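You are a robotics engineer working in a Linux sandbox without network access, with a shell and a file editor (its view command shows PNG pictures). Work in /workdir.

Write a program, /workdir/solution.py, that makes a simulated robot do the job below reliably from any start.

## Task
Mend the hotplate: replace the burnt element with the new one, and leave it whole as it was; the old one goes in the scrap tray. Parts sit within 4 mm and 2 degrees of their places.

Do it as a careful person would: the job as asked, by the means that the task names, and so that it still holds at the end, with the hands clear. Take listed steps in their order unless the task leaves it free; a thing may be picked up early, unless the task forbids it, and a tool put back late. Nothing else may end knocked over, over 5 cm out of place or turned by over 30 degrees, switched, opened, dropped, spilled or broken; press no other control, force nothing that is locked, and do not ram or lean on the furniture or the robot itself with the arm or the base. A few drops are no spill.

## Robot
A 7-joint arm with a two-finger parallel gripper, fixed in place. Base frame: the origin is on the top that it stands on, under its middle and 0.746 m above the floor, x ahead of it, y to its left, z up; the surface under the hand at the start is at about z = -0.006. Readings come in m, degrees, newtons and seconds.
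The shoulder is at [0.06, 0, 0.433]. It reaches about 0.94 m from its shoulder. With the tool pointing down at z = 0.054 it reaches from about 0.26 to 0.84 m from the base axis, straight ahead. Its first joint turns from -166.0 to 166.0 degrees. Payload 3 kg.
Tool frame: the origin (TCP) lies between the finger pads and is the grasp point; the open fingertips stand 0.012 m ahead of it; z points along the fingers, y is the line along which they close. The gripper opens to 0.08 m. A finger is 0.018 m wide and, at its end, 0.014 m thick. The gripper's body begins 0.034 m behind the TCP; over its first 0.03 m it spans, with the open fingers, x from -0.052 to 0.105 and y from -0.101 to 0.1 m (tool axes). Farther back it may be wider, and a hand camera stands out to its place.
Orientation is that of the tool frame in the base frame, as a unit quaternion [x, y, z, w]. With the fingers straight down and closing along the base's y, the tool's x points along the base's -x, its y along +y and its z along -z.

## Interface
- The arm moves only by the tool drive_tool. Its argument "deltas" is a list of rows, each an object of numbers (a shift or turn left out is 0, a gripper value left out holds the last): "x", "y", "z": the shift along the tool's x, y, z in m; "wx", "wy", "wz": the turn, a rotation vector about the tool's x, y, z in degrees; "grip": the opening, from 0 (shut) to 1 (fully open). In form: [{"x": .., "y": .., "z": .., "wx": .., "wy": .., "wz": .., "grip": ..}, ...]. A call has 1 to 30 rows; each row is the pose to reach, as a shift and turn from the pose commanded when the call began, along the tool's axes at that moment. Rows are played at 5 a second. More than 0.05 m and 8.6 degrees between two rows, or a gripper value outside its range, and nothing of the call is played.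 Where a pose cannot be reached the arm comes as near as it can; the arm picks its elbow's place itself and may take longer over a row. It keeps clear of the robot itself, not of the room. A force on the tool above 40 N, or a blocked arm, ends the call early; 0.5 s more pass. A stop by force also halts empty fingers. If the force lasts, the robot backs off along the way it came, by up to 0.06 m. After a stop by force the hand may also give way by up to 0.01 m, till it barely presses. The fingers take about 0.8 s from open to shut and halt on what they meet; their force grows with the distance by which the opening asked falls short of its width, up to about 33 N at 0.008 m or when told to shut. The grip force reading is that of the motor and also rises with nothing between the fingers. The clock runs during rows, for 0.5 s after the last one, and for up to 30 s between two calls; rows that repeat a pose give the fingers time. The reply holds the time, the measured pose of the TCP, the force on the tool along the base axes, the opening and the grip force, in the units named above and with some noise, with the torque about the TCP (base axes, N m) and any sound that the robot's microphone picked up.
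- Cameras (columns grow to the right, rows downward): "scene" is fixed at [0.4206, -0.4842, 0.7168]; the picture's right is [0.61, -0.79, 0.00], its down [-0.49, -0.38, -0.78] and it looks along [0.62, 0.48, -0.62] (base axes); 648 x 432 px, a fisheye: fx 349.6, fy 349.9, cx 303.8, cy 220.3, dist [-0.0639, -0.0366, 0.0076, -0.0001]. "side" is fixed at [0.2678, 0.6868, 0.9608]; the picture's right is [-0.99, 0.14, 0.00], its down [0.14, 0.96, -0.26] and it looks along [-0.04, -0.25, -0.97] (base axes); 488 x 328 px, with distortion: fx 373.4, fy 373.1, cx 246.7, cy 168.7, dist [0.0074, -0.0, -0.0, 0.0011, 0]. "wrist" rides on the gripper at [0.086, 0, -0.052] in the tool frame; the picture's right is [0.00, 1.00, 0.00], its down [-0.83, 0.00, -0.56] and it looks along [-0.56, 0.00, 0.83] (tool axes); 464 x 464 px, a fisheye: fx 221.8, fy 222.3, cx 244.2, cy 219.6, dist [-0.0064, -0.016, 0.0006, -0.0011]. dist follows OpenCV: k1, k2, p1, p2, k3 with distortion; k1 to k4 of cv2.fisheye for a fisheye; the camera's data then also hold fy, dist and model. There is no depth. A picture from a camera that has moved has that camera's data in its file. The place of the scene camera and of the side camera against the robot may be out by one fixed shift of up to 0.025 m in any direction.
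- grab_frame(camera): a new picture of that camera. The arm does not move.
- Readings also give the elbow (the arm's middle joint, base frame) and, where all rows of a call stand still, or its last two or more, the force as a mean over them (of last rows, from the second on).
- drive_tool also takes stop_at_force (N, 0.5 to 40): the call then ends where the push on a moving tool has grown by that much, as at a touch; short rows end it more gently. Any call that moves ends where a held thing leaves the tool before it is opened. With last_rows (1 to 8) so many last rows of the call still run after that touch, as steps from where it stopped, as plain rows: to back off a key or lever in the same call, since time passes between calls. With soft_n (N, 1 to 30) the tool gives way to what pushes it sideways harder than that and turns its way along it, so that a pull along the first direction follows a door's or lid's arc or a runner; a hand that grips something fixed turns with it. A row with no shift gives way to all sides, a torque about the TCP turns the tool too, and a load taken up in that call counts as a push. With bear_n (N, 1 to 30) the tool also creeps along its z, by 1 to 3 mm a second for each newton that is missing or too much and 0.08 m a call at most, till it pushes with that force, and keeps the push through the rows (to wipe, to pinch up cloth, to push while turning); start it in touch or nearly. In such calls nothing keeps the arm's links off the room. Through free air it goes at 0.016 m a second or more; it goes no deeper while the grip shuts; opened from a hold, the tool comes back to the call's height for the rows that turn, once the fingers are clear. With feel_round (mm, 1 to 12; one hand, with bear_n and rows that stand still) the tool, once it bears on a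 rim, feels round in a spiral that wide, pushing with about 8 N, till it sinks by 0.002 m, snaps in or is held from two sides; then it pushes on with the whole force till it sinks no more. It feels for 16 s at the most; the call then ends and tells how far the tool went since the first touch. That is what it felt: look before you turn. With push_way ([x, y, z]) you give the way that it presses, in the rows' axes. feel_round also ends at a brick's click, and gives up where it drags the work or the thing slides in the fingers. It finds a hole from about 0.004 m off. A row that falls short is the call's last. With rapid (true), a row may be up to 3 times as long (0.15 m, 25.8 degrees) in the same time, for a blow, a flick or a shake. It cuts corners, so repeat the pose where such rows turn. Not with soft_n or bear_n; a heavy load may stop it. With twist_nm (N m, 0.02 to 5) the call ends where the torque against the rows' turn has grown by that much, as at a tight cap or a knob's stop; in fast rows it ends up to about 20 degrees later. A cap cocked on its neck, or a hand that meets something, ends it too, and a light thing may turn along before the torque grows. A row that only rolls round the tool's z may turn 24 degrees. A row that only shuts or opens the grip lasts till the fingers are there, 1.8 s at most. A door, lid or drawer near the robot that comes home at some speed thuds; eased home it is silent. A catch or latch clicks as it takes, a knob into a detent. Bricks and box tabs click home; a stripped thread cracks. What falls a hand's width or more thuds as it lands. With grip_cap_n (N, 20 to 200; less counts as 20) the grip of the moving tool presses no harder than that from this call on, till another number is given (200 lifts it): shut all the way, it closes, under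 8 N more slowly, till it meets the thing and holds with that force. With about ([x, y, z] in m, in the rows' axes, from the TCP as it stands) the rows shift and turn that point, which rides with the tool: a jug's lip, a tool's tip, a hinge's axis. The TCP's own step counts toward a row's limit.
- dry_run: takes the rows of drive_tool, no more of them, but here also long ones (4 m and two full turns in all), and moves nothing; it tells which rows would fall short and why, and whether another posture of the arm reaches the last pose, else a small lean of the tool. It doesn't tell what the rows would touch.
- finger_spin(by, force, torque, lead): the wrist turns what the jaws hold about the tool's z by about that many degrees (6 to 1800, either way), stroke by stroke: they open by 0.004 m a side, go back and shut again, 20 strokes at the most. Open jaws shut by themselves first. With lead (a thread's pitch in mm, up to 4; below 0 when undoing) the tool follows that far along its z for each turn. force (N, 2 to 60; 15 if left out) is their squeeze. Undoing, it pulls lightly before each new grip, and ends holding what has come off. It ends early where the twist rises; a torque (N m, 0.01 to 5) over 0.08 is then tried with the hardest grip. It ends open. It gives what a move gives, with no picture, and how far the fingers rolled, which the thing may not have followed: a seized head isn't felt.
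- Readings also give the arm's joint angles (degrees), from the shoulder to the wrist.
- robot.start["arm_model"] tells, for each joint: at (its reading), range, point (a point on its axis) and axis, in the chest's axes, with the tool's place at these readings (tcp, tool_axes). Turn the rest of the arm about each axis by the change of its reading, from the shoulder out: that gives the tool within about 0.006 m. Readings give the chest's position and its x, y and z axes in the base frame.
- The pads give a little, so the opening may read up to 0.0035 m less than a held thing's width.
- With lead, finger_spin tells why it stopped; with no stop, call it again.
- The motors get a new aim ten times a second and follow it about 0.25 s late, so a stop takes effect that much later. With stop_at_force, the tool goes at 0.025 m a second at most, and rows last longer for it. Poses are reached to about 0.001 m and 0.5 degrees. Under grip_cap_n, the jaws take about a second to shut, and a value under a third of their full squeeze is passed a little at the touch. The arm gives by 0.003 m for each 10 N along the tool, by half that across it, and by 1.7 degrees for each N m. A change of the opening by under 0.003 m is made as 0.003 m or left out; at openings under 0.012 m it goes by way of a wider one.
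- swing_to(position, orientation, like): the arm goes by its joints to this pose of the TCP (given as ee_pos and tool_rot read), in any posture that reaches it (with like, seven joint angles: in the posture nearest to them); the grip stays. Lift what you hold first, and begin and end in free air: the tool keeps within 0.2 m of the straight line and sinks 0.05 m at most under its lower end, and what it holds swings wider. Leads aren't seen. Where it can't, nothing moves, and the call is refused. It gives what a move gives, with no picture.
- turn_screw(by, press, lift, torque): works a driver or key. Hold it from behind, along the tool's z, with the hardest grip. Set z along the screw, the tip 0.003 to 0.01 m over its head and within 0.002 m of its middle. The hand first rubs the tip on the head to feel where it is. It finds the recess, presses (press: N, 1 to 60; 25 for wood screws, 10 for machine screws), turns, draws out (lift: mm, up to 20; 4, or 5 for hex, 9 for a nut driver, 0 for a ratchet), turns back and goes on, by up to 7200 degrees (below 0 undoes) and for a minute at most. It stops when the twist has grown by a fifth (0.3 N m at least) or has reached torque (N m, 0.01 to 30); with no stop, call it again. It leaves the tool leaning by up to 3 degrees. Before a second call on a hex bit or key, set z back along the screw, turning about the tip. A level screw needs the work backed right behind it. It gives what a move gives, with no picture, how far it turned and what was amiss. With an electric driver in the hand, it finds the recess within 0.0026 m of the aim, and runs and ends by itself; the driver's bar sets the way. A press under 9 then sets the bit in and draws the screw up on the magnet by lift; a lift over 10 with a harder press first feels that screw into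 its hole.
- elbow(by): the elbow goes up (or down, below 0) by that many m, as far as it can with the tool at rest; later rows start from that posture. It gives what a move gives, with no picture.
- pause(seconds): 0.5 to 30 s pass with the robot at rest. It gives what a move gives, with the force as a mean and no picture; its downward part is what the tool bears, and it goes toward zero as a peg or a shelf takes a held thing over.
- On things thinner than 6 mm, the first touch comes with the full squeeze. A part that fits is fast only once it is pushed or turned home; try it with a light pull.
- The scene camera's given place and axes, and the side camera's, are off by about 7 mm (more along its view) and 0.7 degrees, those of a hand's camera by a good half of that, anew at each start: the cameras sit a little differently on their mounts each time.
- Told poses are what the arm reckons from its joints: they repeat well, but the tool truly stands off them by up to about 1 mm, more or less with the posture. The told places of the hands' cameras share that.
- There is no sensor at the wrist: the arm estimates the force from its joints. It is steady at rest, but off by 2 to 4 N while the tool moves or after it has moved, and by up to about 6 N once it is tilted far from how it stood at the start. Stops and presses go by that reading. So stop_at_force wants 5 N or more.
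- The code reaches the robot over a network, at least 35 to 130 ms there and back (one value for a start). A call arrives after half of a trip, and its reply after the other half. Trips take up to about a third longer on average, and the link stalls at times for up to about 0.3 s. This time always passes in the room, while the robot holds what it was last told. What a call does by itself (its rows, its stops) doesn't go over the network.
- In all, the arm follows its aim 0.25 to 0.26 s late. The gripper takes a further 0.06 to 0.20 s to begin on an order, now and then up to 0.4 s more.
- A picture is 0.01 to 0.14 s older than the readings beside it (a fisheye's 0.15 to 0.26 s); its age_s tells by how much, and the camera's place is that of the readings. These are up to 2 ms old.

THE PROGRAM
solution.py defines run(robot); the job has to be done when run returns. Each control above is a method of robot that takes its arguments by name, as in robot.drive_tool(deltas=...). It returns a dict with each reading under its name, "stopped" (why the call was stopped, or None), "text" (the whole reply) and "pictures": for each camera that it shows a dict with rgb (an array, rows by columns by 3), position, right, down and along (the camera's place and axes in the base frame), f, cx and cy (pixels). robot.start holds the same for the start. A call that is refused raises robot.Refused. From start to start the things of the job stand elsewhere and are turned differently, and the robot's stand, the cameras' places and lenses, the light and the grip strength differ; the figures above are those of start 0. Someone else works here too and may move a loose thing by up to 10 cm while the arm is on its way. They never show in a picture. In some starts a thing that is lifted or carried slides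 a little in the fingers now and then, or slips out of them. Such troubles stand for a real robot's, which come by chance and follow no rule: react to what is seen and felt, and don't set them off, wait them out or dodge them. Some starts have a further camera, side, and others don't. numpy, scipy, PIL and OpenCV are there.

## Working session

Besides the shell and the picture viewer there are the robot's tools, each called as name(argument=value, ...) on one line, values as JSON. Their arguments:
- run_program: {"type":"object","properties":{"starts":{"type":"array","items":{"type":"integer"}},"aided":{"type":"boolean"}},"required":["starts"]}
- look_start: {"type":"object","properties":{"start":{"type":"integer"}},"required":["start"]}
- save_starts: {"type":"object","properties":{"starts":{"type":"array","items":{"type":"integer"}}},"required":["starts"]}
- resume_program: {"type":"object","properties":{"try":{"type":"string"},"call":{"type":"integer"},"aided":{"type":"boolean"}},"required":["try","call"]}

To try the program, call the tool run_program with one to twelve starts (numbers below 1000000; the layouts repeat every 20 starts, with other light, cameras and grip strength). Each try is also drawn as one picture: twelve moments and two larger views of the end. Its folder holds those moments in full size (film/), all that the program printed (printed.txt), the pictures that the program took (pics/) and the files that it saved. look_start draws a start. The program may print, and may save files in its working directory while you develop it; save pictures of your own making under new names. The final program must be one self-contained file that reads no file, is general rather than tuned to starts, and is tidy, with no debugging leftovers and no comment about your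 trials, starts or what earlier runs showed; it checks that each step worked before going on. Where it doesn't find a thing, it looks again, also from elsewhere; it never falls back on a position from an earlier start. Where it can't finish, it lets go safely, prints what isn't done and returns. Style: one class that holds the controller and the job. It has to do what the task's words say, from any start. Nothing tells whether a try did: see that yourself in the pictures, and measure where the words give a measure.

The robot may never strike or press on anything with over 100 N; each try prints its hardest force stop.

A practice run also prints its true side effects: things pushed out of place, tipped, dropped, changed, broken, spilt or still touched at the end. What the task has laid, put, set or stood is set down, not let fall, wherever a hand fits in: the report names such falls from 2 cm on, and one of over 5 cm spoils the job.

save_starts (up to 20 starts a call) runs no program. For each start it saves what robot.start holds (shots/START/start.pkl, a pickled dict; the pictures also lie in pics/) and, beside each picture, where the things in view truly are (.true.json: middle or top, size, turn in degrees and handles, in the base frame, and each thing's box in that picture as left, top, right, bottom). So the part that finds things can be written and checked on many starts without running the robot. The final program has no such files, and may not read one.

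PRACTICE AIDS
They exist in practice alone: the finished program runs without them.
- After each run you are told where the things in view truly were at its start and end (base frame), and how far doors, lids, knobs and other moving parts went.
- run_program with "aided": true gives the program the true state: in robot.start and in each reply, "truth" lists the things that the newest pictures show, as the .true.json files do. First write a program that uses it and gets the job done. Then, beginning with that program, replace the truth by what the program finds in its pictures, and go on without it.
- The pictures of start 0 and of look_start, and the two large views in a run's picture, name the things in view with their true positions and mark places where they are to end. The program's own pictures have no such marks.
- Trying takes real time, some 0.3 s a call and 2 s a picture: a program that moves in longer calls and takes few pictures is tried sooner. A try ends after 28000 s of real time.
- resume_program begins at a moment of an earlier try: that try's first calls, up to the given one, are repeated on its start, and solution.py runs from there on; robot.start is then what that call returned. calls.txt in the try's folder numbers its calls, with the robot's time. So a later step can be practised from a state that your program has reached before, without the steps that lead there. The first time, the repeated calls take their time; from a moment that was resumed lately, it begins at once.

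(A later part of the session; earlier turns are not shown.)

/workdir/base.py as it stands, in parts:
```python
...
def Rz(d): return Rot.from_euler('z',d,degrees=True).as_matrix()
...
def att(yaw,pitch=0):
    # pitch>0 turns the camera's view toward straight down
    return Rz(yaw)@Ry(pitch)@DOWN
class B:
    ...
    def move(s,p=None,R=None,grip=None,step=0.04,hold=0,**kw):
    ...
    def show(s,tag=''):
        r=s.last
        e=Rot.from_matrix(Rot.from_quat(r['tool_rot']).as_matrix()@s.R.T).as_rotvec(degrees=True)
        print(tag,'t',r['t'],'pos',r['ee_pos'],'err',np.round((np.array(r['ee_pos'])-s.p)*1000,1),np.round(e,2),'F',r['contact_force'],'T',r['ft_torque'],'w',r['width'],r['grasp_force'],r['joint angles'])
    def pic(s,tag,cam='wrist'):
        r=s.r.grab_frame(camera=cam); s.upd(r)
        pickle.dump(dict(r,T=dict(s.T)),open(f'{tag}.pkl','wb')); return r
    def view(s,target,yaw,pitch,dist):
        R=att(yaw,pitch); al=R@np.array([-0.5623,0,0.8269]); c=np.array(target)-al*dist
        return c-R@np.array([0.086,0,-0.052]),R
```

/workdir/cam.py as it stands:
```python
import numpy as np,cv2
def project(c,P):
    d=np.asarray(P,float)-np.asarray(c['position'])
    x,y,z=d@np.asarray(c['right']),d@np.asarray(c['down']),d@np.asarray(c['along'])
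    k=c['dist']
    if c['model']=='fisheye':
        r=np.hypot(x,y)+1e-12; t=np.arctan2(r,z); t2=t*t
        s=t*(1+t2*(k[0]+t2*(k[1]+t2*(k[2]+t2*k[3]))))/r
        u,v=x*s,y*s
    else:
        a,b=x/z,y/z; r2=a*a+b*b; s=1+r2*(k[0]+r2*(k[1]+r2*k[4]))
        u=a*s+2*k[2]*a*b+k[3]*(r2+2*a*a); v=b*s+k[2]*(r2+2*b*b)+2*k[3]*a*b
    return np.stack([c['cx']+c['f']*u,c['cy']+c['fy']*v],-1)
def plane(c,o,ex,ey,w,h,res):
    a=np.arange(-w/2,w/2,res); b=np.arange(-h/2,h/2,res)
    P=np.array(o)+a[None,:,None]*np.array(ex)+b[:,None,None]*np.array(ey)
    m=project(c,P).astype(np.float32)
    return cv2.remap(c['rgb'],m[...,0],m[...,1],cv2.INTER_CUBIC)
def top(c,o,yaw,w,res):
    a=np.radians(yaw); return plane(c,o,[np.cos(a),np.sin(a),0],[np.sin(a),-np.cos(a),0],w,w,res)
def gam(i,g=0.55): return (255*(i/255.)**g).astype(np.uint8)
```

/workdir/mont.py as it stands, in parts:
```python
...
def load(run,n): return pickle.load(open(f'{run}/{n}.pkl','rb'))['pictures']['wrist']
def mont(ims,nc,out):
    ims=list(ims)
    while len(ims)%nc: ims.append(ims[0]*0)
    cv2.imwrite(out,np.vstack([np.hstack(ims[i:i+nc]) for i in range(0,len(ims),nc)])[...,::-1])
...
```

View /workdir/pics/m.png

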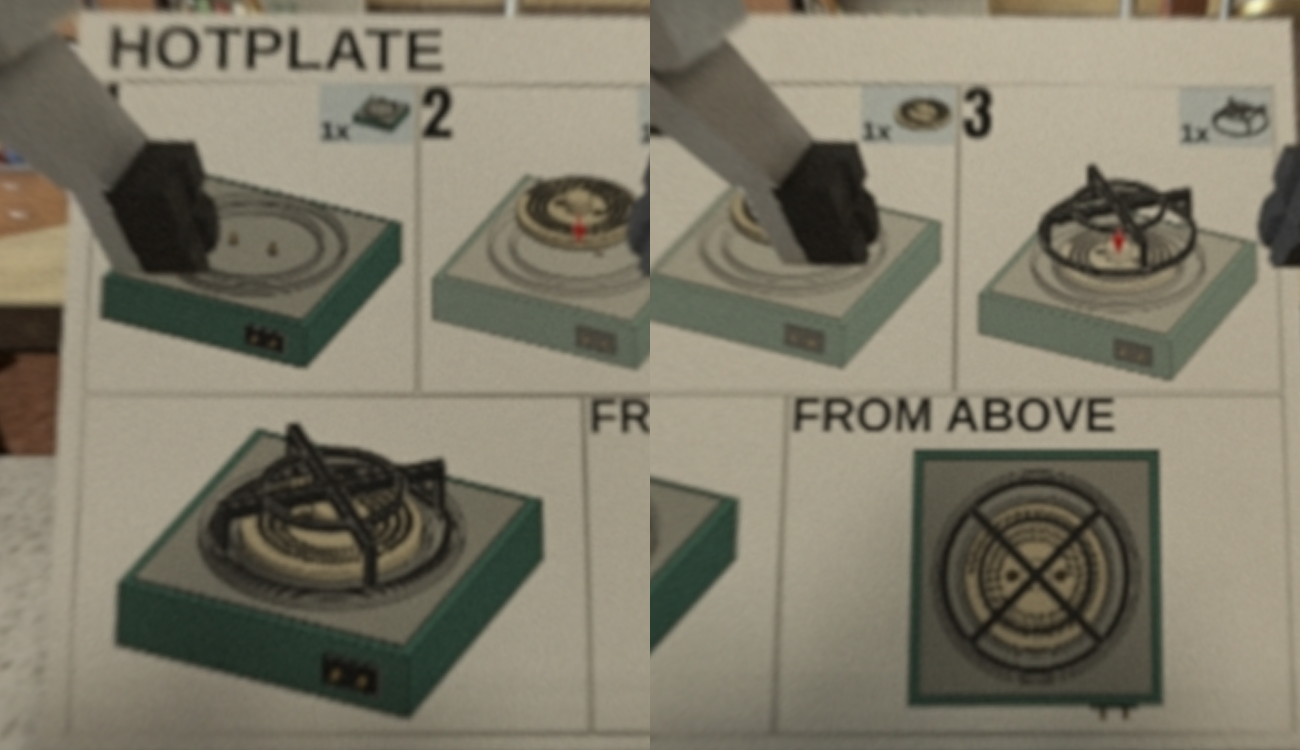

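View /workdir/pics/m2.png

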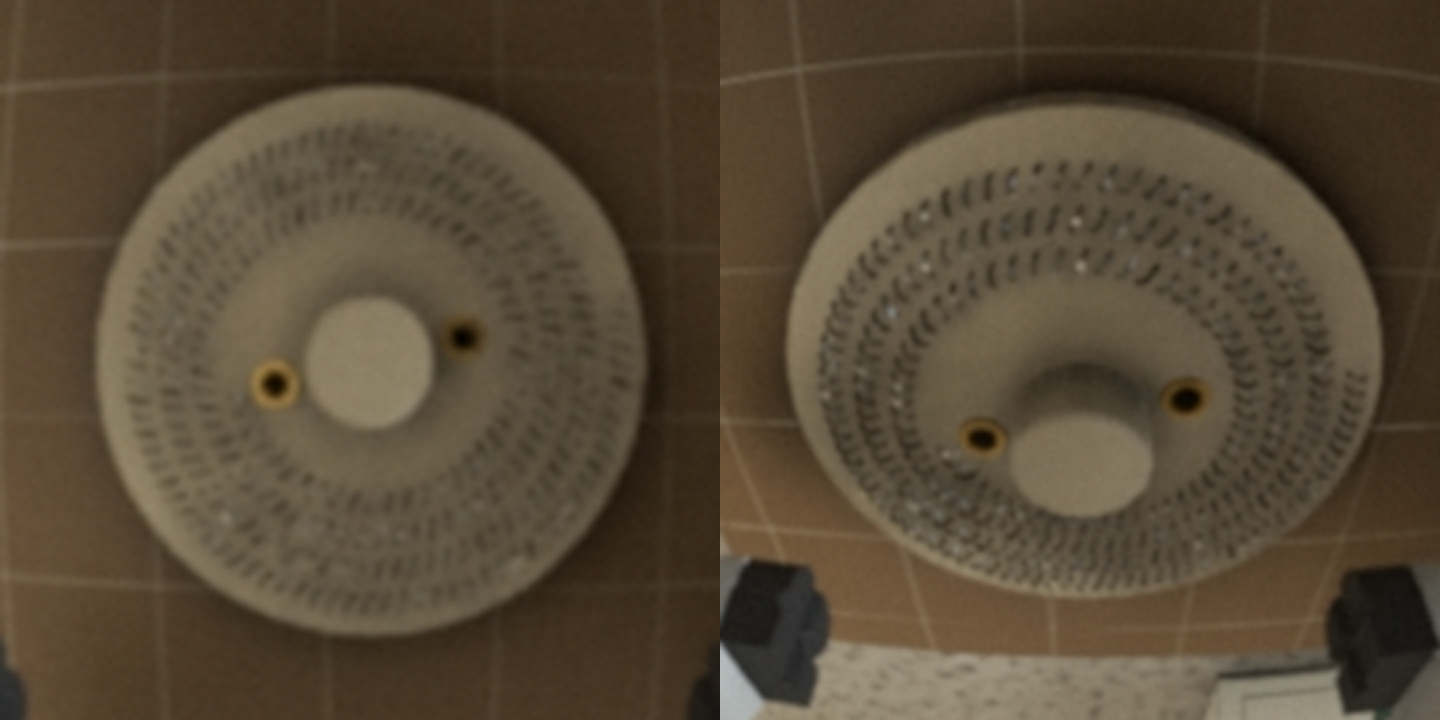

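```bash
cd /workdir; cat > tr.py <<'E'
import json,pickle
def truth(s):
    T={}
    for c in ['scene','wrist','side']:
        try:
            for t in json.load(open(f'shots/{s}/pics/000_{c}.true.json'))['things']: T[t['name']]=t
        except FileNotFoundError: pass
    return T
def start(s): return pickle.load(open(f'shots/{s}/start.pkl','rb'))
E
python3 -c "
from cam import *; from mont import *; from tr import *
ims=[];im2=[]
for s in range(20):
    T=truth(s); g=T['pan grid']; c=start(s)['pictures']['side']
    im=top(c,[g['centre'][0],g['centre'][1],-0.005],g['yaw'],1.2,.004)
    a=np.radians(g['yaw']); R=np.array([[np.cos(a),np.sin(a)],[-np.sin(a),np.cos(a)]])
    b=R@(np.array([0.06,0])-g['centre'][:2]); n=R@(np.array(T['new element']['centre'][:2])-g['centre'][:2])
    l=R@(np.array(T['hotplate leaflet']['centre'][:2])-g['centre'][:2]) if 'hotplate leaflet' in T else np.zeros(2)
    t=R@(np.array(T['hotplate scrap']['top'][:2])-g['centre'][:2])
    print(s,'shoulder',b.round(3),'new',n.round(3),'leaf',l.round(3),'tray',t.round(3))
    cv2.circle(im,(int(150+b[0]/.004),int(150-b[1]/.004)),4,(0,255,0),-1); cv2.circle(im,(150,int(150+.25/.004)),20,(0,0,255),1)
    cv2.putText(im,str(s),(5,20),0,.7,(255,255,0),2); ims.append(im)
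    im=top(c,[0,0,0.1],0,.8,.004)
    for k in range(0,200,25): im[k,::3]=(255,255,0); im[::3,k]=(255,255,0)
    im2.append(im)
mont(ims,5,'pics/m.png'); mont(im2,5,'pics/m2.png')
"
```

```text
0 shoulder [ 0.466 -0.203] new [0.231 0.026] leaf [-0.028  0.259] tray [-0.235 -0.009]
1 shoulder [ 0.322 -0.286] new [0.261 0.056] leaf [0.014 0.267] tray [-0.235 -0.009]
2 shoulder [-0.35  -0.303] new [ 0.262 -0.049] leaf [0. 0.] tray [-0.235 -0.013]
3 shoulder [ 0.415 -0.227] new [0.236 0.02 ] leaf [-0.037  0.259] tray [-0.235 -0.01 ]
4 shoulder [ 0.426 -0.258] new [0.244 0.047] leaf [0.069 0.263] tray [-0.235 -0.011]
5 shoulder [ 0.401 -0.275] new [ 0.291 -0.009] leaf [0. 0.] tray [-0.235 -0.008]
6 shoulder [ 0.391 -0.22 ] new [0.274 0.056] leaf [-0.     0.255] tray [-0.235 -0.01 ]
7 shoulder [0.408 0.125] new [ 0.19  -0.113] leaf [-0.     0.254] tray [-0.235 -0.009]
8 shoulder [ 0.45  -0.199] new [0.225 0.075] leaf [0. 0.] tray [-0.234 -0.008]
9 shoulder [-0.407 -0.209] new [0.295 0.048] leaf [-0.006  0.26 ] tray [-0.234 -0.009]
10 shoulder [0.409 0.222] new [ 0.2  -0.07] leaf [0. 0.] tray [-0.235 -0.012]
11 shoulder [ 0.432 -0.234] new [ 0.26  -0.007] leaf [0. 0.] tray [-0.235 -0.01 ]
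12 shoulder [ 0.413 -0.205] new [ 0.192 -0.029] leaf [0. 0.] tray [-0.235 -0.01 ]
13 shoulder [0.449 0.097] new [ 0.197 -0.101] leaf [0. 0.] tray [-0.235 -0.011]
14 shoulder [-0.424 -0.279] new [ 0.254 -0.058] leaf [0. 0.] tray [-0.235 -0.008]
15 shoulder [ 0.178 -0.239] new [0.291 0.048] leaf [-0.002  0.255] tray [-0.235 -0.012]
16 shoulder [ 0.392 -0.218] new [0.248 0.064] leaf [0. 0.] tray [-0.235 -0.009]
17 shoulder [ 0.408 -0.158] new [0.247 0.054] leaf [-0.039  0.257] tray [-0.235 -0.009]
18 shoulder [ 0.402 -0.212] new [0.272 0.058] leaf [-0.001  0.255] tray [-0.235 -0.011]
19 shoulder [ 0.338 -0.245] new [ 0.197 -0.07 ] leaf [0. 0.] tray [-0.235 -0.011]
```

View /workdir/pics/m.png

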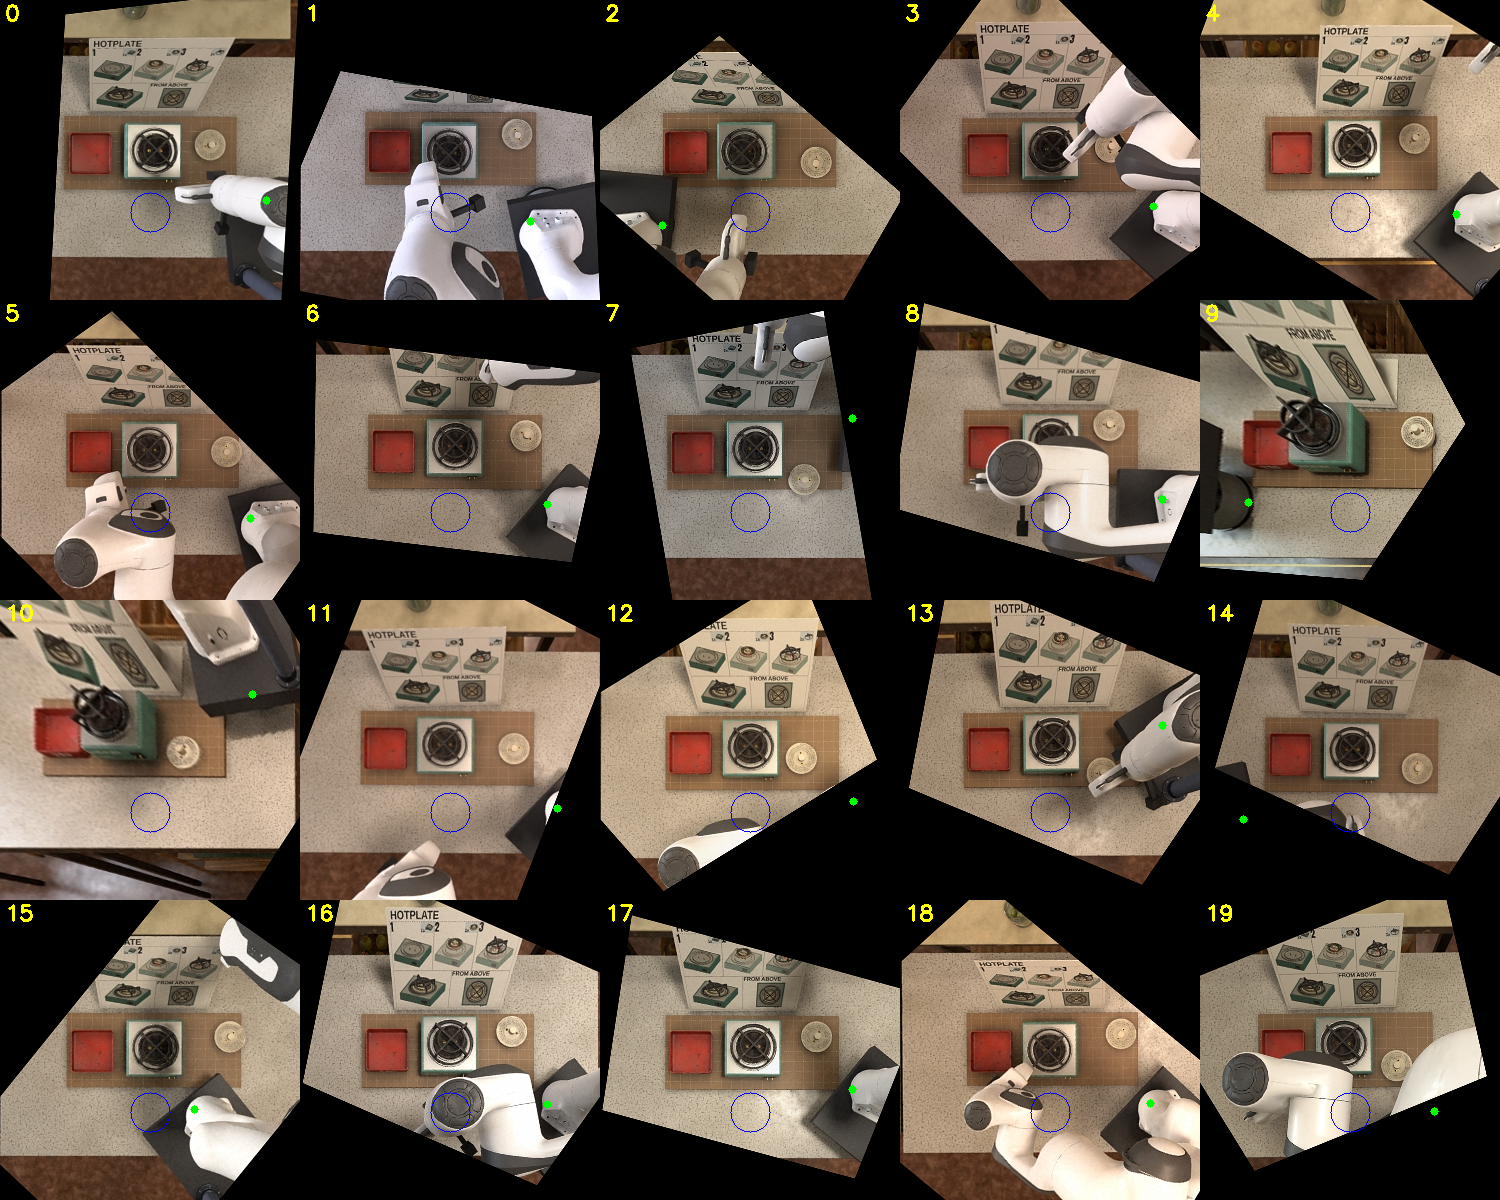

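View /workdir/pics/m2.png

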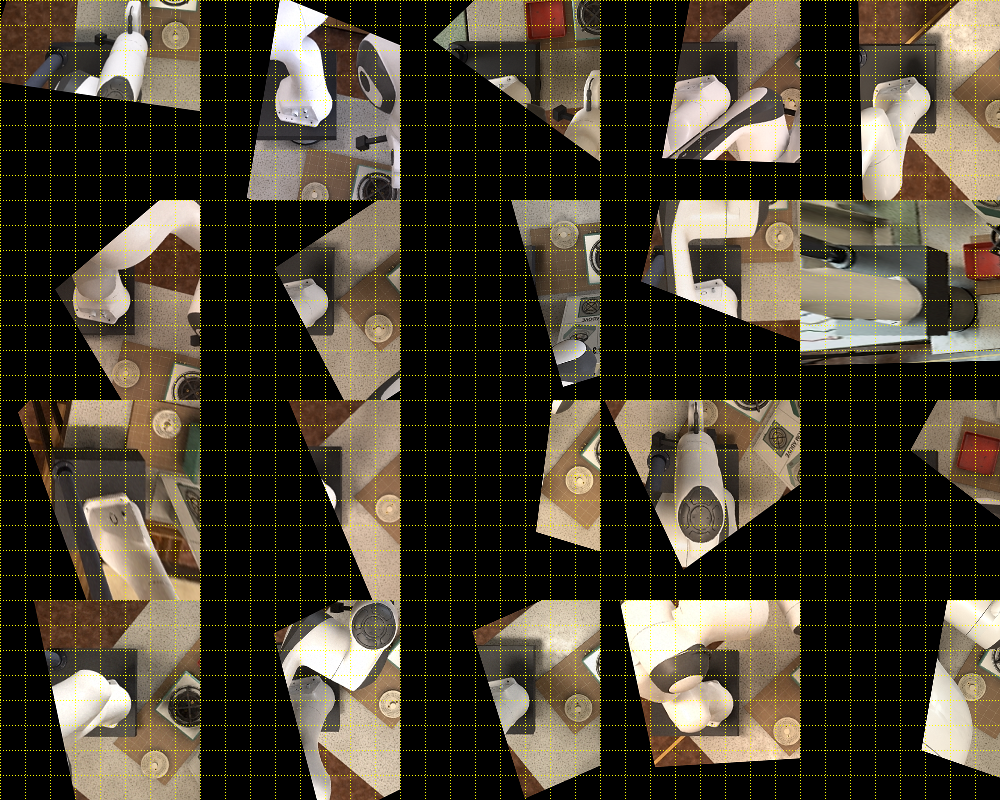

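```bash
cd /workdir; cat > e2.py <<'E'
def run(robot):
    b=B(robot); T=b.T
    g=T['pan grid']; c=np.array(g['centre']); cy=g['yaw']; top=g['foot_top_z'][1]; Y=cy+90
    def at(p,z): return [p[0],p[1],z]
    def tr(n): t=b.T[n]; print('   ',n,t['centre'],t['yaw'],t['tilt'],t['foot_top_z'])
    b.move(at(c,0.25),att(Y)); b.move(at(c,top+0.03),grip=0.6); b.move(at(c,top-0.001),hold=2,stop_at_force=8); b.show('down'); b.pic('g0')
    b.move(grip=0,hold=3); b.show('shut'); b.pic('g1'); tr('pan grid')
    b.move(at(c,top+0.01),step=0.003,hold=3); b.show('up'); b.move(at(c,top+0.07),hold=3); b.show('up'); b.pic('g2'); tr('pan grid')
    pk=c+Rz(cy)@[-0.03,-0.27,0]
    b.move(at(pk,top+0.07)); b.move(at(pk,0.05)); b.move(at(pk,0.03),step=0.002,stop_at_force=6); b.show('set'); print(b.last['text']); b.pic('g3'); tr('pan grid')
    b.move(grip=0.6,hold=2); b.move(at(pk,0.09),hold=2,grip=1); b.pic('g4'); tr('pan grid')
    b.move(None,att(Y+45),hold=2); b.pic('g5'); b.move(at(pk+Rz(Y+45)@[-0.06,0,0],0.06),hold=2); b.pic('g6')
    b.move(at(pk,0.2),att(Y)); b.move(at(c,0.2)); b.move(at(c,0.13),hold=2); b.pic('b0')
    b.move(None,att(Y+90),hold=2); b.pic('b1'); b.move(None,att(Y),grip=0.6)
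    kt=T['burnt element']['foot_top_z'][1]
    b.move(at(c,kt+0.001),hold=2,stop_at_force=8); b.show('down'); b.move(grip=0,hold=3); b.show('shut'); b.pic('b2'); tr('burnt element')
    for k in range(1,8): b.move(at(c,kt+0.001+0.002*k),hold=2); b.show('pull')
    b.move(at(c,0.16),hold=2); b.pic('b3'); tr('burnt element')
    t=T['hotplate scrap']['top']; b.move(at(t,0.16)); b.move(at(t,0.05)); b.move(at(t,0.025),step=0.002,stop_at_force=6); b.show('set')
    b.move(grip=0.6,hold=2); b.move(at(t,0.16),hold=2,grip=1); b.pic('t0'); tr('burnt element')
    b.move(at(c,0.16)); b.move(at(c,0.13),hold=2); b.pic('w0'); b.move(at(c,0.095),hold=2); b.pic('w1'); b.move(None,att(Y+90),hold=2); b.pic('w2'); b.move(at(c,0.13),hold=2); b.pic('w3')
    p,R=b.view(at(c,0.065),Y,34,0.16); b.move(p,R,hold=2); b.pic('w4')
    b.move(at(c,0.2),att(Y))
E
cat base.py e2.py > solution.py
```

```text
(no output)
```

run_program(starts=[0], aided=true)

```text
start 0: the program ran to its end; ended at 71 s after 57 calls; force stops 0; side effects: none; picture: runs/003_start0/film.png
truly, at the start (base frame, m): pan grid middle [0.303, 0.447, 0.083], turned -95.0 degrees; new element middle [0.309, 0.215, 0.017], turned -81.0 degrees; burnt element middle [0.303, 0.447, 0.075], turned -95.0 degrees; hotplate scrap top [0.315, 0.682, 0.007], turned -95.0 degrees; hotplate case middle [0.298, 0.447, 0.038], turned -95.0 degrees; brown board middle [0.298, 0.447, -0.001], turned -95.0 degrees; scrap tray middle [0.315, 0.682, 0.017], turned -95.0 degrees; hotplate leaflet middle [0.563, 0.452, 0.127], turned -95.0 degrees
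truly, at the end (base frame, m): pan grid middle [0.037, 0.5, 0.016], turned -95.0 degrees; new element middle [0.309, 0.215, 0.017], turned -81.0 degrees; burnt element middle [0.315, 0.681, 0.021], turned -95.0 degrees; hotplate scrap top [0.315, 0.682, 0.007], turned -95.0 degrees; hotplate case middle [0.298, 0.447, 0.038], turned -95.0 degrees; brown board middle [0.298, 0.447, -0.001], turned -95.0 degrees; hotplate leaflet middle [0.563, 0.452, 0.127], turned -95.0 degrees; scrap tray middle [0.315, 0.682, 0.017], turned -95.0 degrees
t position: [-0.0, -0.0, 0.4329]
chest axes: [[1.0, 0.0, 0.0], [0.0, 1.0, -0.0001], [0.0, 0.0001, 1.0]]
stopped in row 9: the force on the tool changed by as much as was asked; the commanded pose now lies on the row's line, as far along as the tool got
    pan grid [0.037, 0.5, 0.016] -95.0 0 [-0.006, 0.037]
    pan grid [0.037, 0.5, 0.016] -95.0 0 [-0.006, 0.037]
down t 37.0 pos [0.3035, 0.447, 0.0874] err [ 0.5  0.  -1.6] [-0.1   0.23  0.07] F [-1.2, -1.0, 0.9] T [0.08, 0.01, 0.01] w 0.0479 0.1 [62.4, 34.5, -0.7, 131.2, 2.1, 14.5, 64.7]
shut t 38.8 pos [0.3036, 0.4469, 0.0875] err [ 0.6 -0.1 -1.5] [-0.1   0.23  0.07] F [-0.9, -0.7, 0.9] T [0.34, -0.07, 0.12] w 0.0252 33.0 [62.4, 34.5, -0.6, 131.2, 2.1, 14.5, 64.6]
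    burnt element [0.303, 0.447, 0.075] -95.0 0 [0.061, 0.088]
pull t 40.0 pos [0.3035, 0.4469, 0.0875] err [ 0.5 -0.1 -3.5] [-0.1   0.23  0.07] F [-0.2, 1.0, -4.5] T [-0.17, 0.09, -0.01] w 0.0252 33.1 [62.3, 34.5, -0.6, 131.2, 2.1, 14.5, 64.6]
pull t 41.2 pos [0.3034, 0.447, 0.091] err [ 0.4  0.  -2. ] [-0.1   0.23  0.07] F [-0.9, -0.5, -2.7] T [0.01, 0.03, 0.02] w 0.0252 33.3 [62.4, 34.0, -0.7, 131.4, 2.1, 14.8, 64.7]
pull t 42.5 pos [0.3033, 0.447, 0.0928] err [ 0.3  0.  -2.2] [-0.1   0.23  0.07] F [-1.2, 0.1, -3.0] T [0.06, -0.07, 0.09] w 0.0252 32.8 [62.4, 33.6, -0.7, 131.6, 2.1, 15.0, 64.7]
pull t 43.6 pos [0.3031, 0.447, 0.0951] err [ 0.1  0.  -1.9] [-0.1   0.23  0.07] F [-1.0, -0.3, -3.6] T [0.03, -0.11, 0.04] w 0.0252 33.3 [62.4, 33.3, -0.7, 131.7, 2.1, 15.2, 64.7]
pull t 44.8 pos [0.3034, 0.4469, 0.0973] err [ 0.4 -0.1 -1.7] [-0.1   0.23  0.07] F [-1.5, -0.1, -3.9] T [0.03, -0.12, 0.11] w 0.0252 33.3 [62.4, 32.9, -0.7, 131.8, 2.1, 15.4, 64.7]
pull t 46.0 pos [0.3033, 0.4466, 0.0988] err [ 0.3 -0.4 -2.2] [-0.1   0.23  0.07] F [-1.6, -0.4, -4.5] T [0.11, -0.12, 0.02] w 0.0252 33.0 [62.4, 32.7, -0.8, 132.0, 2.1, 15.6, 64.7]
pull t 47.1 pos [0.3033, 0.4466, 0.101] err [ 0.3 -0.4 -2. ] [-0.1   0.23  0.07] F [-1.7, -0.7, -3.5] T [0.0, -0.18, 0.04] w 0.0252 33.4 [62.5, 32.3, -0.8, 132.1, 2.1, 15.8, 64.7]
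    burnt element [0.303, 0.447, 0.146] -95.0 0 [0.133, 0.16]
STOP stopped in row 9: the force on the tool changed by as much as was asked; the commanded pose now lies on the row's line, as far along as the tool got
set t 54.1 pos [0.3154, 0.6815, 0.0337] err [0. 0. 0.] [0. 0. 0.] F [-1.7, -0.8, -2.6] T [-0.01, -0.2, -0.05] w 0.0252 33.2 [70.2, 68.2, -1.0, 70.3, 1.6, 41.7, 73.5]
    burnt element [0.315, 0.681, 0.021] -95.0 0 [0.007, 0.034]
```

```bash
cd /workdir; head -12 runs/003_start0/printed.txt | cut -c1-200; python3 -c "
from cam import *; from mont import *
r='runs/003_start0'
mont([gam(load(r,n)['rgb'][:420],.7) for n in 'g1 g2 g4 g5 g6 b0 b2 b3 t0 w0 w1 w4'.split()],4,'pics/m.png')"
```

```text
down t 4.9 pos [0.3027, 0.4474, 0.1032] err [-0.3  0.4  0.2] [-0.01 -0.23  0.07] F [-1.3, -0.8, 0.3] T [0.03, -0.14, 0.12] w 0.0479 0.0 [64.7, 32.0, -2.5, 132.3, 4.1, 15.6, 63.5]
shut t 6.8 pos [0.3026, 0.4473, 0.1033] err [-0.4  0.3  0.3] [ 0.1  -0.23  0.19] F [-2.1, -1.8, 0.4] T [0.61, -0.12, 0.19] w 0.029 33.0 [64.6, 32.0, -2.4, 132.4, 4.2, 15.5, 63.4]
    pan grid [0.303, 0.447, 0.083] -95.0 0 [0.061, 0.104]
up t 8.8 pos [0.3028, 0.4468, 0.114] err [-0.2 -0.2  0. ] [-0.01 -0.23  0.07] F [0.1, -0.5, -6.1] T [0.03, -0.07, -0.03] w 0.029 33.0 [64.8, 30.2, -2.6, 133.0, 4.0, 16.7, 63.6]
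up t 10.4 pos [0.3033, 0.4467, 0.1736] err [ 0.3 -0.3 -0.4] [-0.01 -0.23  0.07] F [-1.1, -0.9, -5.9] T [0.07, -0.07, -0.04] w 0.029 33.1 [65.6, 21.0, -3.7, 135.3, 2.8, 23.7, 64.4]
    pan grid [0.303, 0.447, 0.153] -95.0 0 [0.132, 0.175]
STOP stopped in row 9: the force on the tool changed by as much as was asked; the commanded pose now lies on the row's line, as far along as the tool got
set t 16.3 pos [0.0366, 0.5001, 0.0363] err [0. 0. 0.] [0. 0. 0.] F [-1.4, -1.0, -4.9] T [0.06, -0.09, 0.0] w 0.029 33.2 [91.9, 42.4, 0.4, 129.1, -3.0, 8.5, 100.0]
t: 16.3
ee_pos: [0.0366, 0.5001, 0.0363]
tool_rot: [0.043, 0.999, 0.001, 0.002]
contact_force: [-1.4, -1.0, -4.9]
```

View /workdir/pics/m.png

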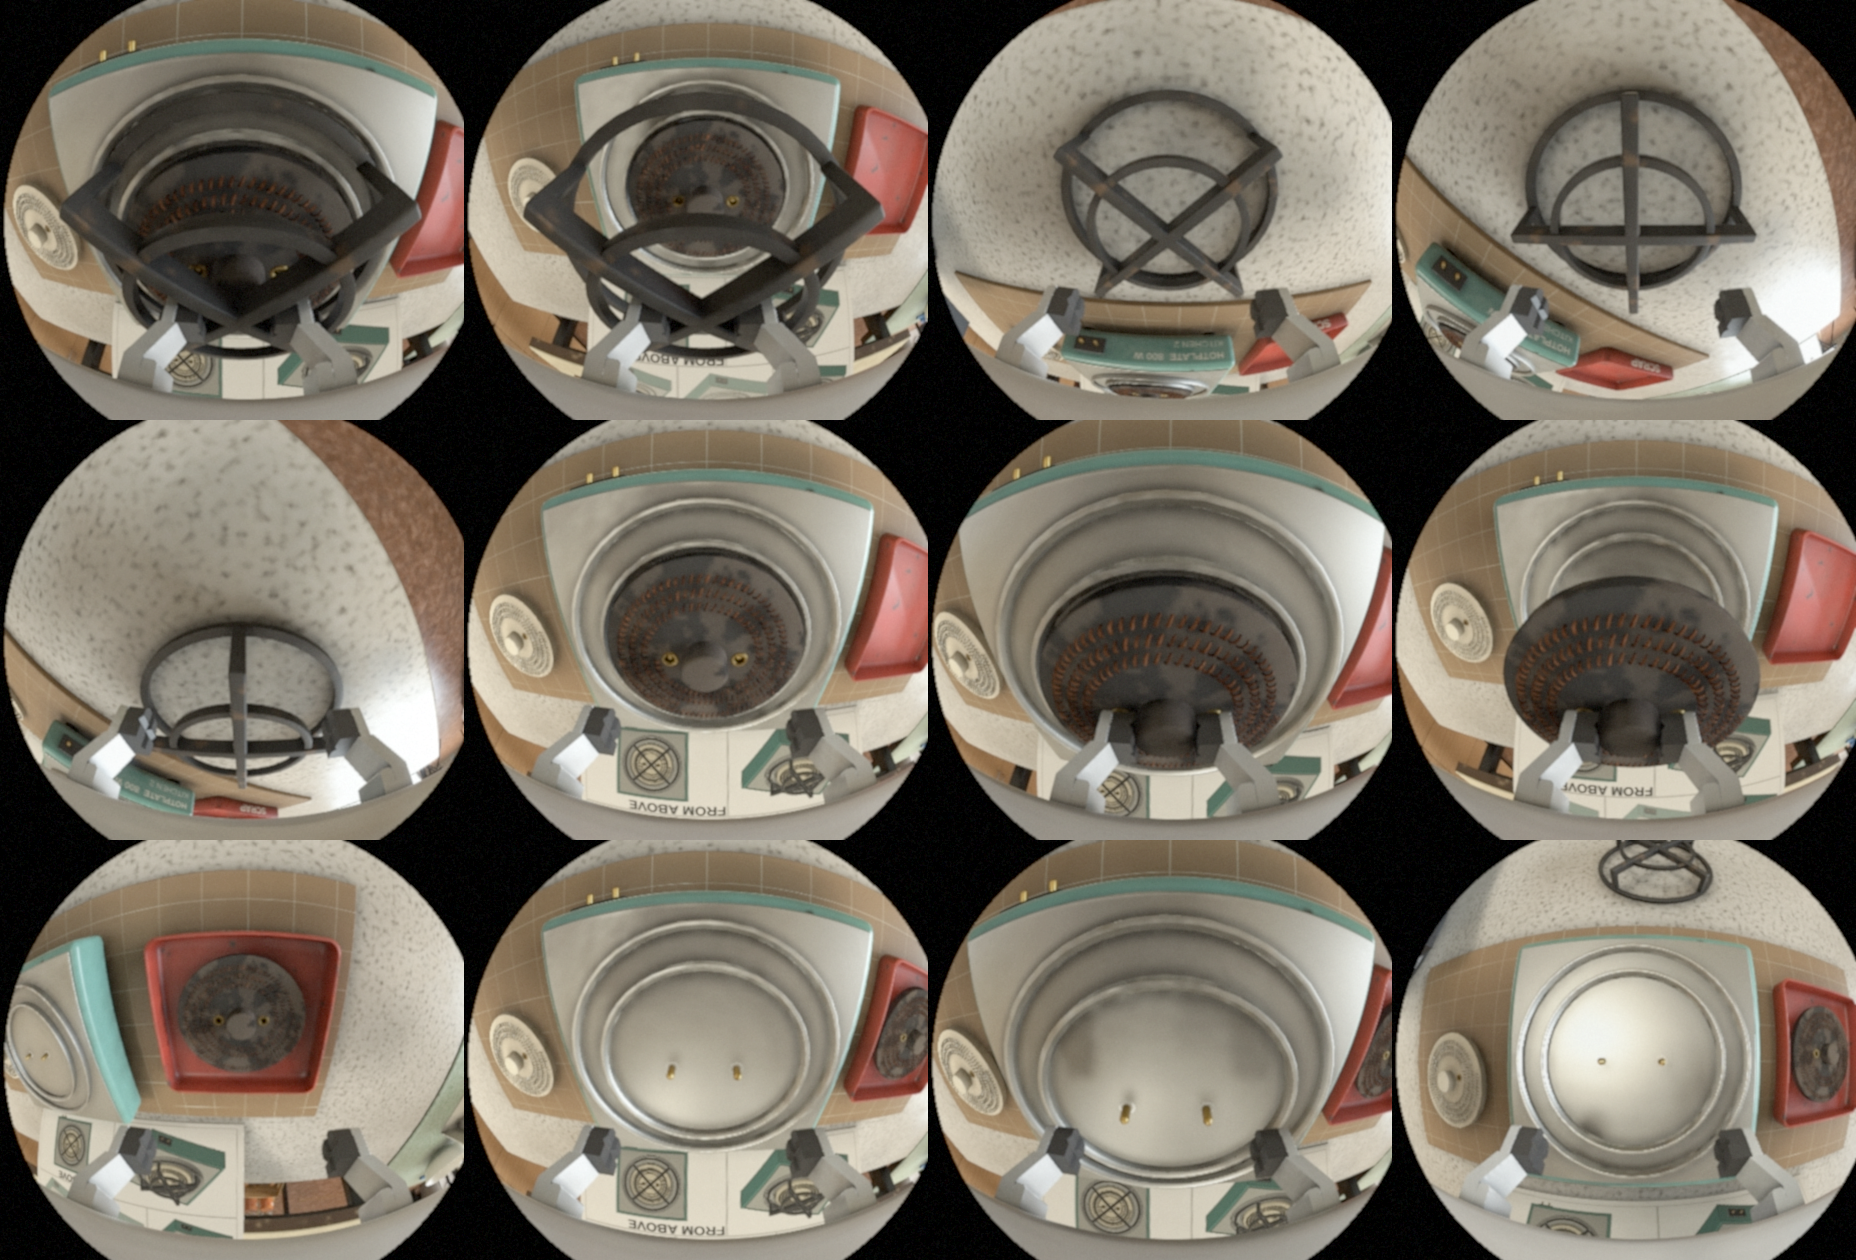

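```bash
cd /workdir; python3 -c "
from cam import *; from mont import *
r='runs/003_start0'
ims=[]
for n in ['w4','w0','w3']:
    im=top(load(r,n),[.303,.447,.061],-95,.25,.0004)
    ims.append(gam(im,.8))
for n in range(3):
    f=ims[n].astype(float)+5; g=np.log(f[...,1]/f[...,0]); ims.append(np.repeat(np.clip(100+g*400,0,255).astype(np.uint8)[...,None],3,2))
for im in ims[:3]:
    for k in range(-10,11,2):
        u=int(312.5+k*25); im[u,305:320]=(255,0,0); im[305:320,u]=(255,0,0)
mont(ims,3,'pics/m.png')"
```

```text
(no output)
```

View /workdir/pics/m.png

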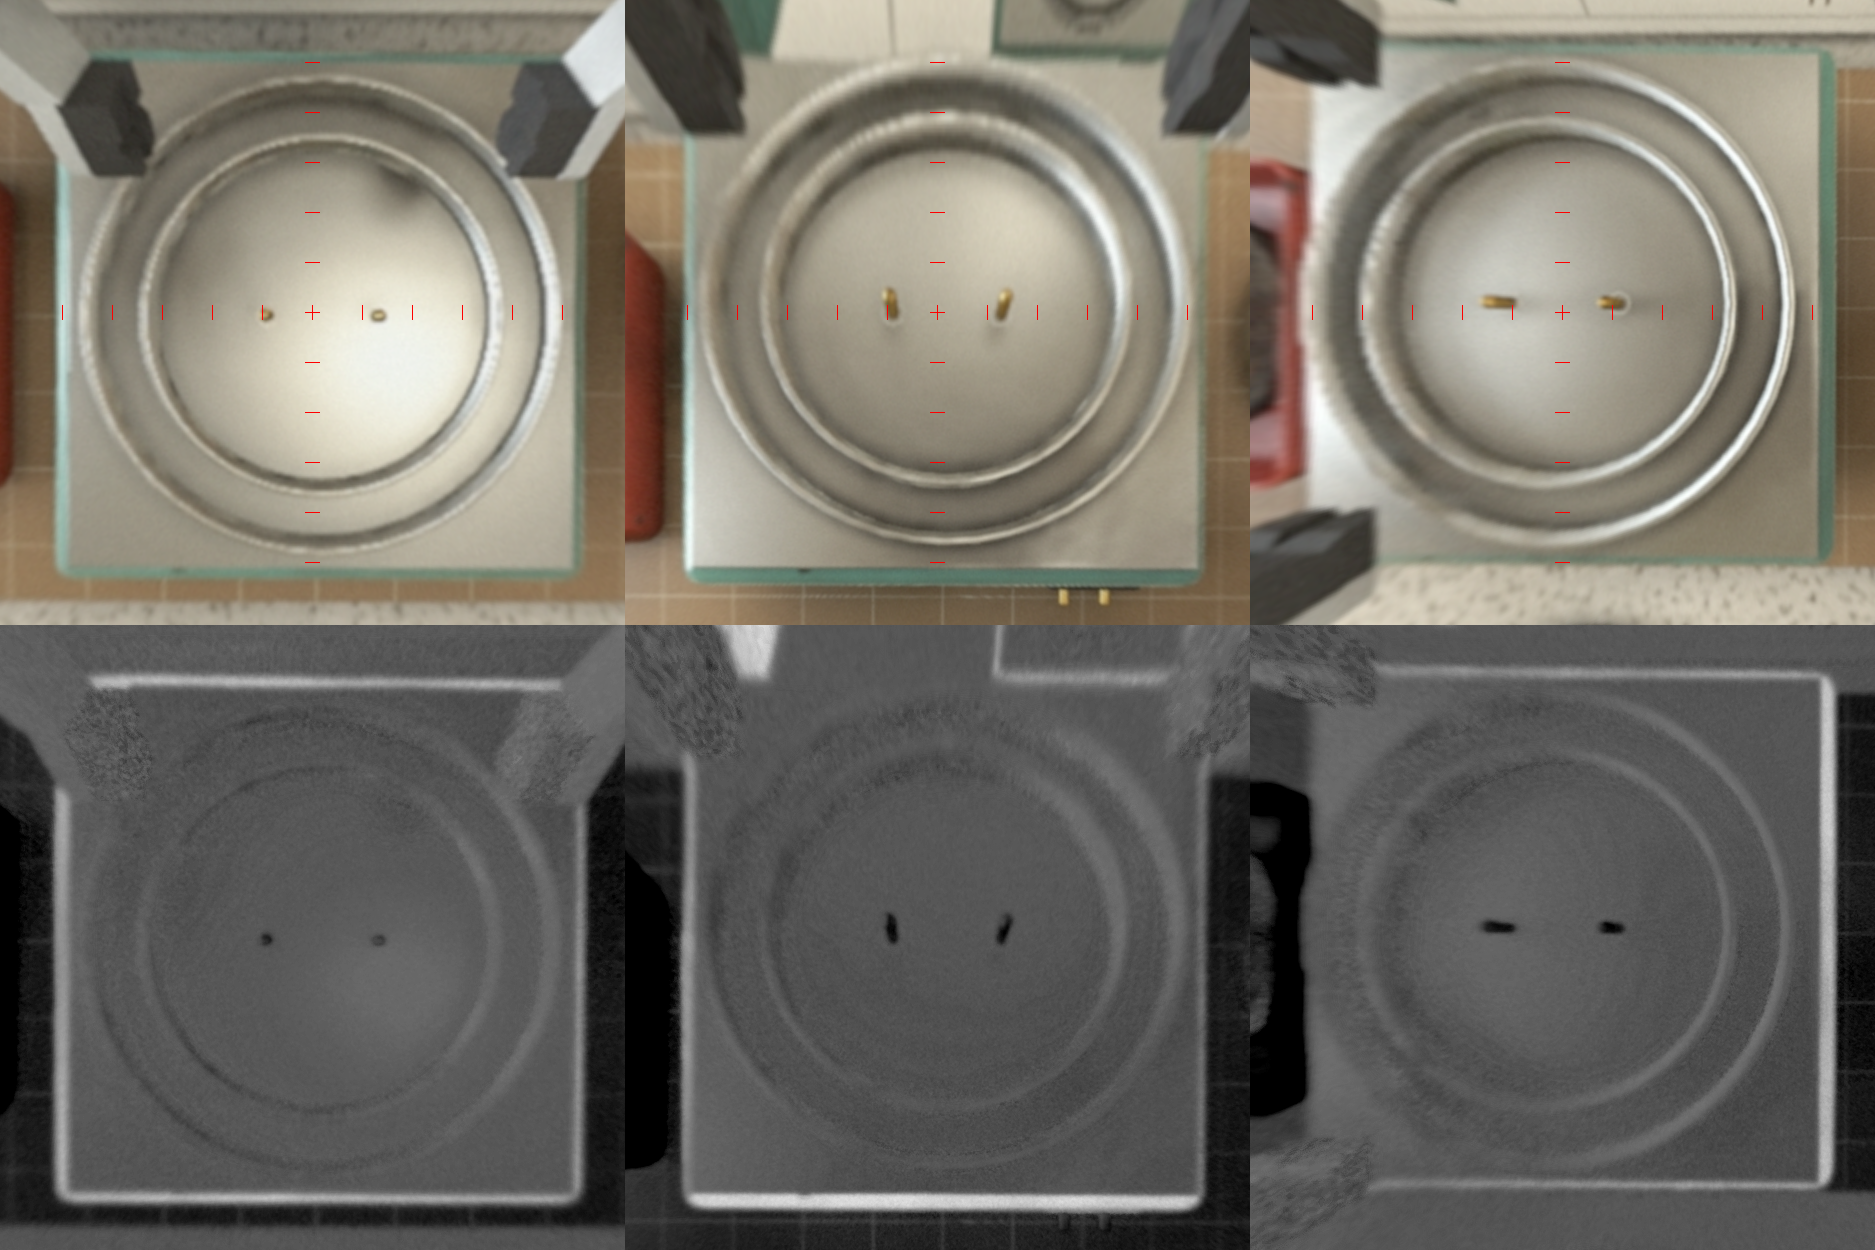

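```bash
cd /workdir; cat > e3.py <<'E'
import sys
def wrap(a): return (a+180)%360-180
def az(p): return np.degrees(np.arctan2(p[1],p[0]-0.06))
HAND=np.array([[x,y,-z] for z in (0.034,0.07,0.11) for x,y in [(-.04,-.1),(.04,-.1),(-.04,.1),(.04,.1),(-.052,0),(-.04,.05),(-.04,-.05),(.04,.05),(.04,-.05),(.108,-.02),(.108,.02)]])
def boxd(P,lo,hi):
    q=np.maximum(np.array(lo)-P,P-np.array(hi)); return (np.linalg.norm(np.maximum(q,0),axis=-1)+np.minimum(q.max(-1),0)).min()
def run(robot):
    out=sys.stdout; sys.stdout=open('log.txt','w')
    try: run2(robot)
    finally: sys.stdout.close(); sys.stdout=out
def run2(robot):
    b=B(robot); T=b.T; b.yaw=0
    g=T['pan grid']; c=np.array(g['centre']); cy=g['yaw']; z0=g['foot_top_z'][0]; c[2]=z0
    def at(p,z): return np.array([p[0],p[1],z0+z])
    def tr(n): t=b.T[n]; print('   ',n,t['centre'],t['yaw'],t['tilt'],t['foot_top_z'],'hand',np.round(b.p,4),round(b.yaw,1))
    def clear(p,y):
        P=p+HAND@att(y).T; Q=(P-c)@Rz(cy)
        return min(boxd(P,[-.2,-.145,0],[.145,.225,.1]),boxd(Q,[-.105,-.105,-.07],[.105,.105,.008]),((0.15+0.5*(Q[:,2]+.067)-Q[:,1])*.89).min())
    def cost(p,y):
        r=y-az(p); return ((r-30)/120)**2+max(0,-85-r,r-175)*.3+(max(0,.025-clear(p,y))/.008)**2
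    def go(p,y,tilt=0,**k):
        while abs(y-b.yaw)>150:
            b.yaw=(y+b.yaw)/2; b.move((b.p+p)/2,att(b.yaw))
        b.yaw=y; r=b.move(p,att(y,tilt),**k)
        if 'sound' in r['text'] or 'hear' in r['text'] or r['stopped']: print(r['text'][r['text'].find('chest axes'):][60:],[k for k in r if k not in robot.start])
        e=np.array(r['ee_pos'])-b.p
        if np.linalg.norm(e)>.0007 and not k.get('stop_at_force'): print('resync',e.round(4)); b.p=b.p+e
        return r
    go(np.r_[b.p[:2],max(b.p[2],.33)],0)
    cands=[(c+Rz(cy)@[x,-.265,0]) for x in np.arange(-.3,.31,.03)]
    def pc(p):
        r=np.hypot(p[0]-.06,p[1]); return np.linalg.norm(p-c)*5+max(0,.38-r)*40+max(0,.14-boxd(p[None],[-.2,-.145,0],[.145,.225,.1]))*60
    _,pk,Y=min(((pc(p)+cost(at(p,-.025),y)+cost(at(c,.04),y),tuple(p),y) for p in cands for y in cy+90*np.arange(-6,7)))
    go(at(c,.25),Y,hold=1); b.pic('c0')
    a=az(c)
    for i,(y,t,d) in enumerate([(a-45,0,.2),(a+10,34,.2),(a+60,0,.24),(a+135,0,.2)]):
        p,R=b.view(c,y,t,d); go(p,y,t,hold=1); b.show('cal'); b.pic(f'c{i+1}')
    go(at(c,.09),Y,hold=1); b.pic('g0')
    go(at(c,.065),Y,grip=.6); go(at(c,.042),Y,stop_at_force=8); b.move(grip=0,hold=1); b.show('shut'); b.pic('g1')
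    go(at(c,.07),Y,step=.01); b.show('up'); b.pic('g2'); tr('pan grid')
    go(at(pk,.07),Y,step=.03); go(at(pk,-.012),Y); b.show('over'); b.pic('g3'); tr('pan grid')
    go(at(pk,-.032),Y,step=.002,stop_at_force=6); b.show('set')
    b.move(grip=0.6,hold=1); go(at(pk,.04),Y,grip=1,hold=1); b.pic('g4'); tr('pan grid')
    t=np.array(T['hotplate scrap']['top'])
    _,Yb=min((cost(at(c,.027),y)+cost(at(t,-.027),y),y) for y in cy+45*np.arange(-12,13))
    go(at(pk,.08),Y); go(at(t,.08),Yb,hold=1); b.pic('t0'); go(at(c,.065),Yb,hold=1); b.pic('b0')
    go(at(c,.05),Yb,grip=.6); go(at(c,.0255),Yb,stop_at_force=8); b.move(grip=0,hold=1); b.show('shut'); b.pic('b1')
    go(at(c,.055),Yb,step=.006); b.show('up'); b.pic('b2'); tr('burnt element')
    t=np.array(T['hotplate scrap']['top'])
    go(at(t,.055),Yb,step=.03); go(at(t,.005),Yb); b.show('over'); b.pic('b3'); tr('burnt element')
    go(at(t,-.035),Yb,step=.003,stop_at_force=6); b.show('set'); b.move(grip=0.6,hold=1); go(at(t,.08),Yb,grip=1,hold=1); b.pic('t1'); tr('burnt element')
    go(at(c,.15),Yb,hold=1); b.pic('o')
    for k in range(3):
        e=T['new element']; n=np.array(e['centre']); tr('new element')
        _,Yn,Yi=min((cost(at(n,-.031),y)+cost(at(c,.027),y+d)+np.sin(np.radians(y-e['yaw']))**4,y,y+d) for y in e['yaw']+10*np.arange(-54,55) for d in wrap(cy-e['yaw'])+np.array([-360,0,360]))
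        if k==0: go(at(c,.05),Yi,hold=1); b.pic('w0'); go(at(c,.08),Yi)
        go(at(n,.08),Yn,hold=1); b.pic('n0'); go(at(n,.0),Yn,hold=1); b.show('n'); b.pic('n1'); tr('new element')
        if np.linalg.norm(np.array(T['new element']['centre'])-n)<.002: break
        go(at(n,.08),Yn)
    print('clear',clear(at(n,-.031),Yn),Yn-az(n),Yi-az(c))
    go(at(n,-.01),Yn,grip=.6); go(at(n,-.0325),Yn,stop_at_force=8); b.move(grip=0,hold=1); b.show('shut'); b.pic('n2'); tr('new element')
    go(at(n,.055),Yn,step=.02); b.show('up'); b.pic('n3'); tr('new element')
    go(at(c,.055),Yi,step=.03); go(at(c,.043),Yi,hold=1); b.show('over'); b.pic('n4'); tr('new element')
    go(at(c,.02),Yi,step=.0015,stop_at_force=8); b.show('ins'); tr('new element'); b.pic('n5')
    b.move(b.p-[0,0,.005],step=.001,hold=2); b.show('push'); tr('new element'); b.move(b.p+[0,0,.004])
    b.move(grip=0.6,hold=1); go(at(c,.07),Yi,grip=1,hold=1); b.pic('n6'); tr('new element')
    for k in range(3):
        e=T['pan grid']; pk=np.array(e['centre']); Yg=Y+wrap(e['yaw']-cy)
        go(at(pk,.08),Yg,hold=1); b.pic('p0'); go(at(pk,.02),Yg,hold=1); b.pic('p1'); tr('pan grid')
        if np.linalg.norm(np.array(T['pan grid']['centre'])-pk)<.002: break
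    go(at(pk,0),Yg,grip=.6); go(at(pk,-.025),Yg,stop_at_force=8); b.move(grip=0,hold=1); b.show('shut')
    go(at(pk,.08),Yg,step=.02); b.show('up'); go(at(c,.08),Y,step=.03); go(at(c,.06),Y,hold=1); b.show('over'); b.pic('p2'); tr('pan grid')
    go(at(c,.035),Y,step=.002,stop_at_force=8); b.show('set'); b.move(grip=0.6,hold=1); go(at(c,.1),Y,grip=1,hold=1); b.pic('p3'); tr('pan grid'); tr('new element'); print('goal',c,cy)
    go(at(c,.2),Y)
E
cat base.py e3.py > solution.py
```

```text
(no output)
```

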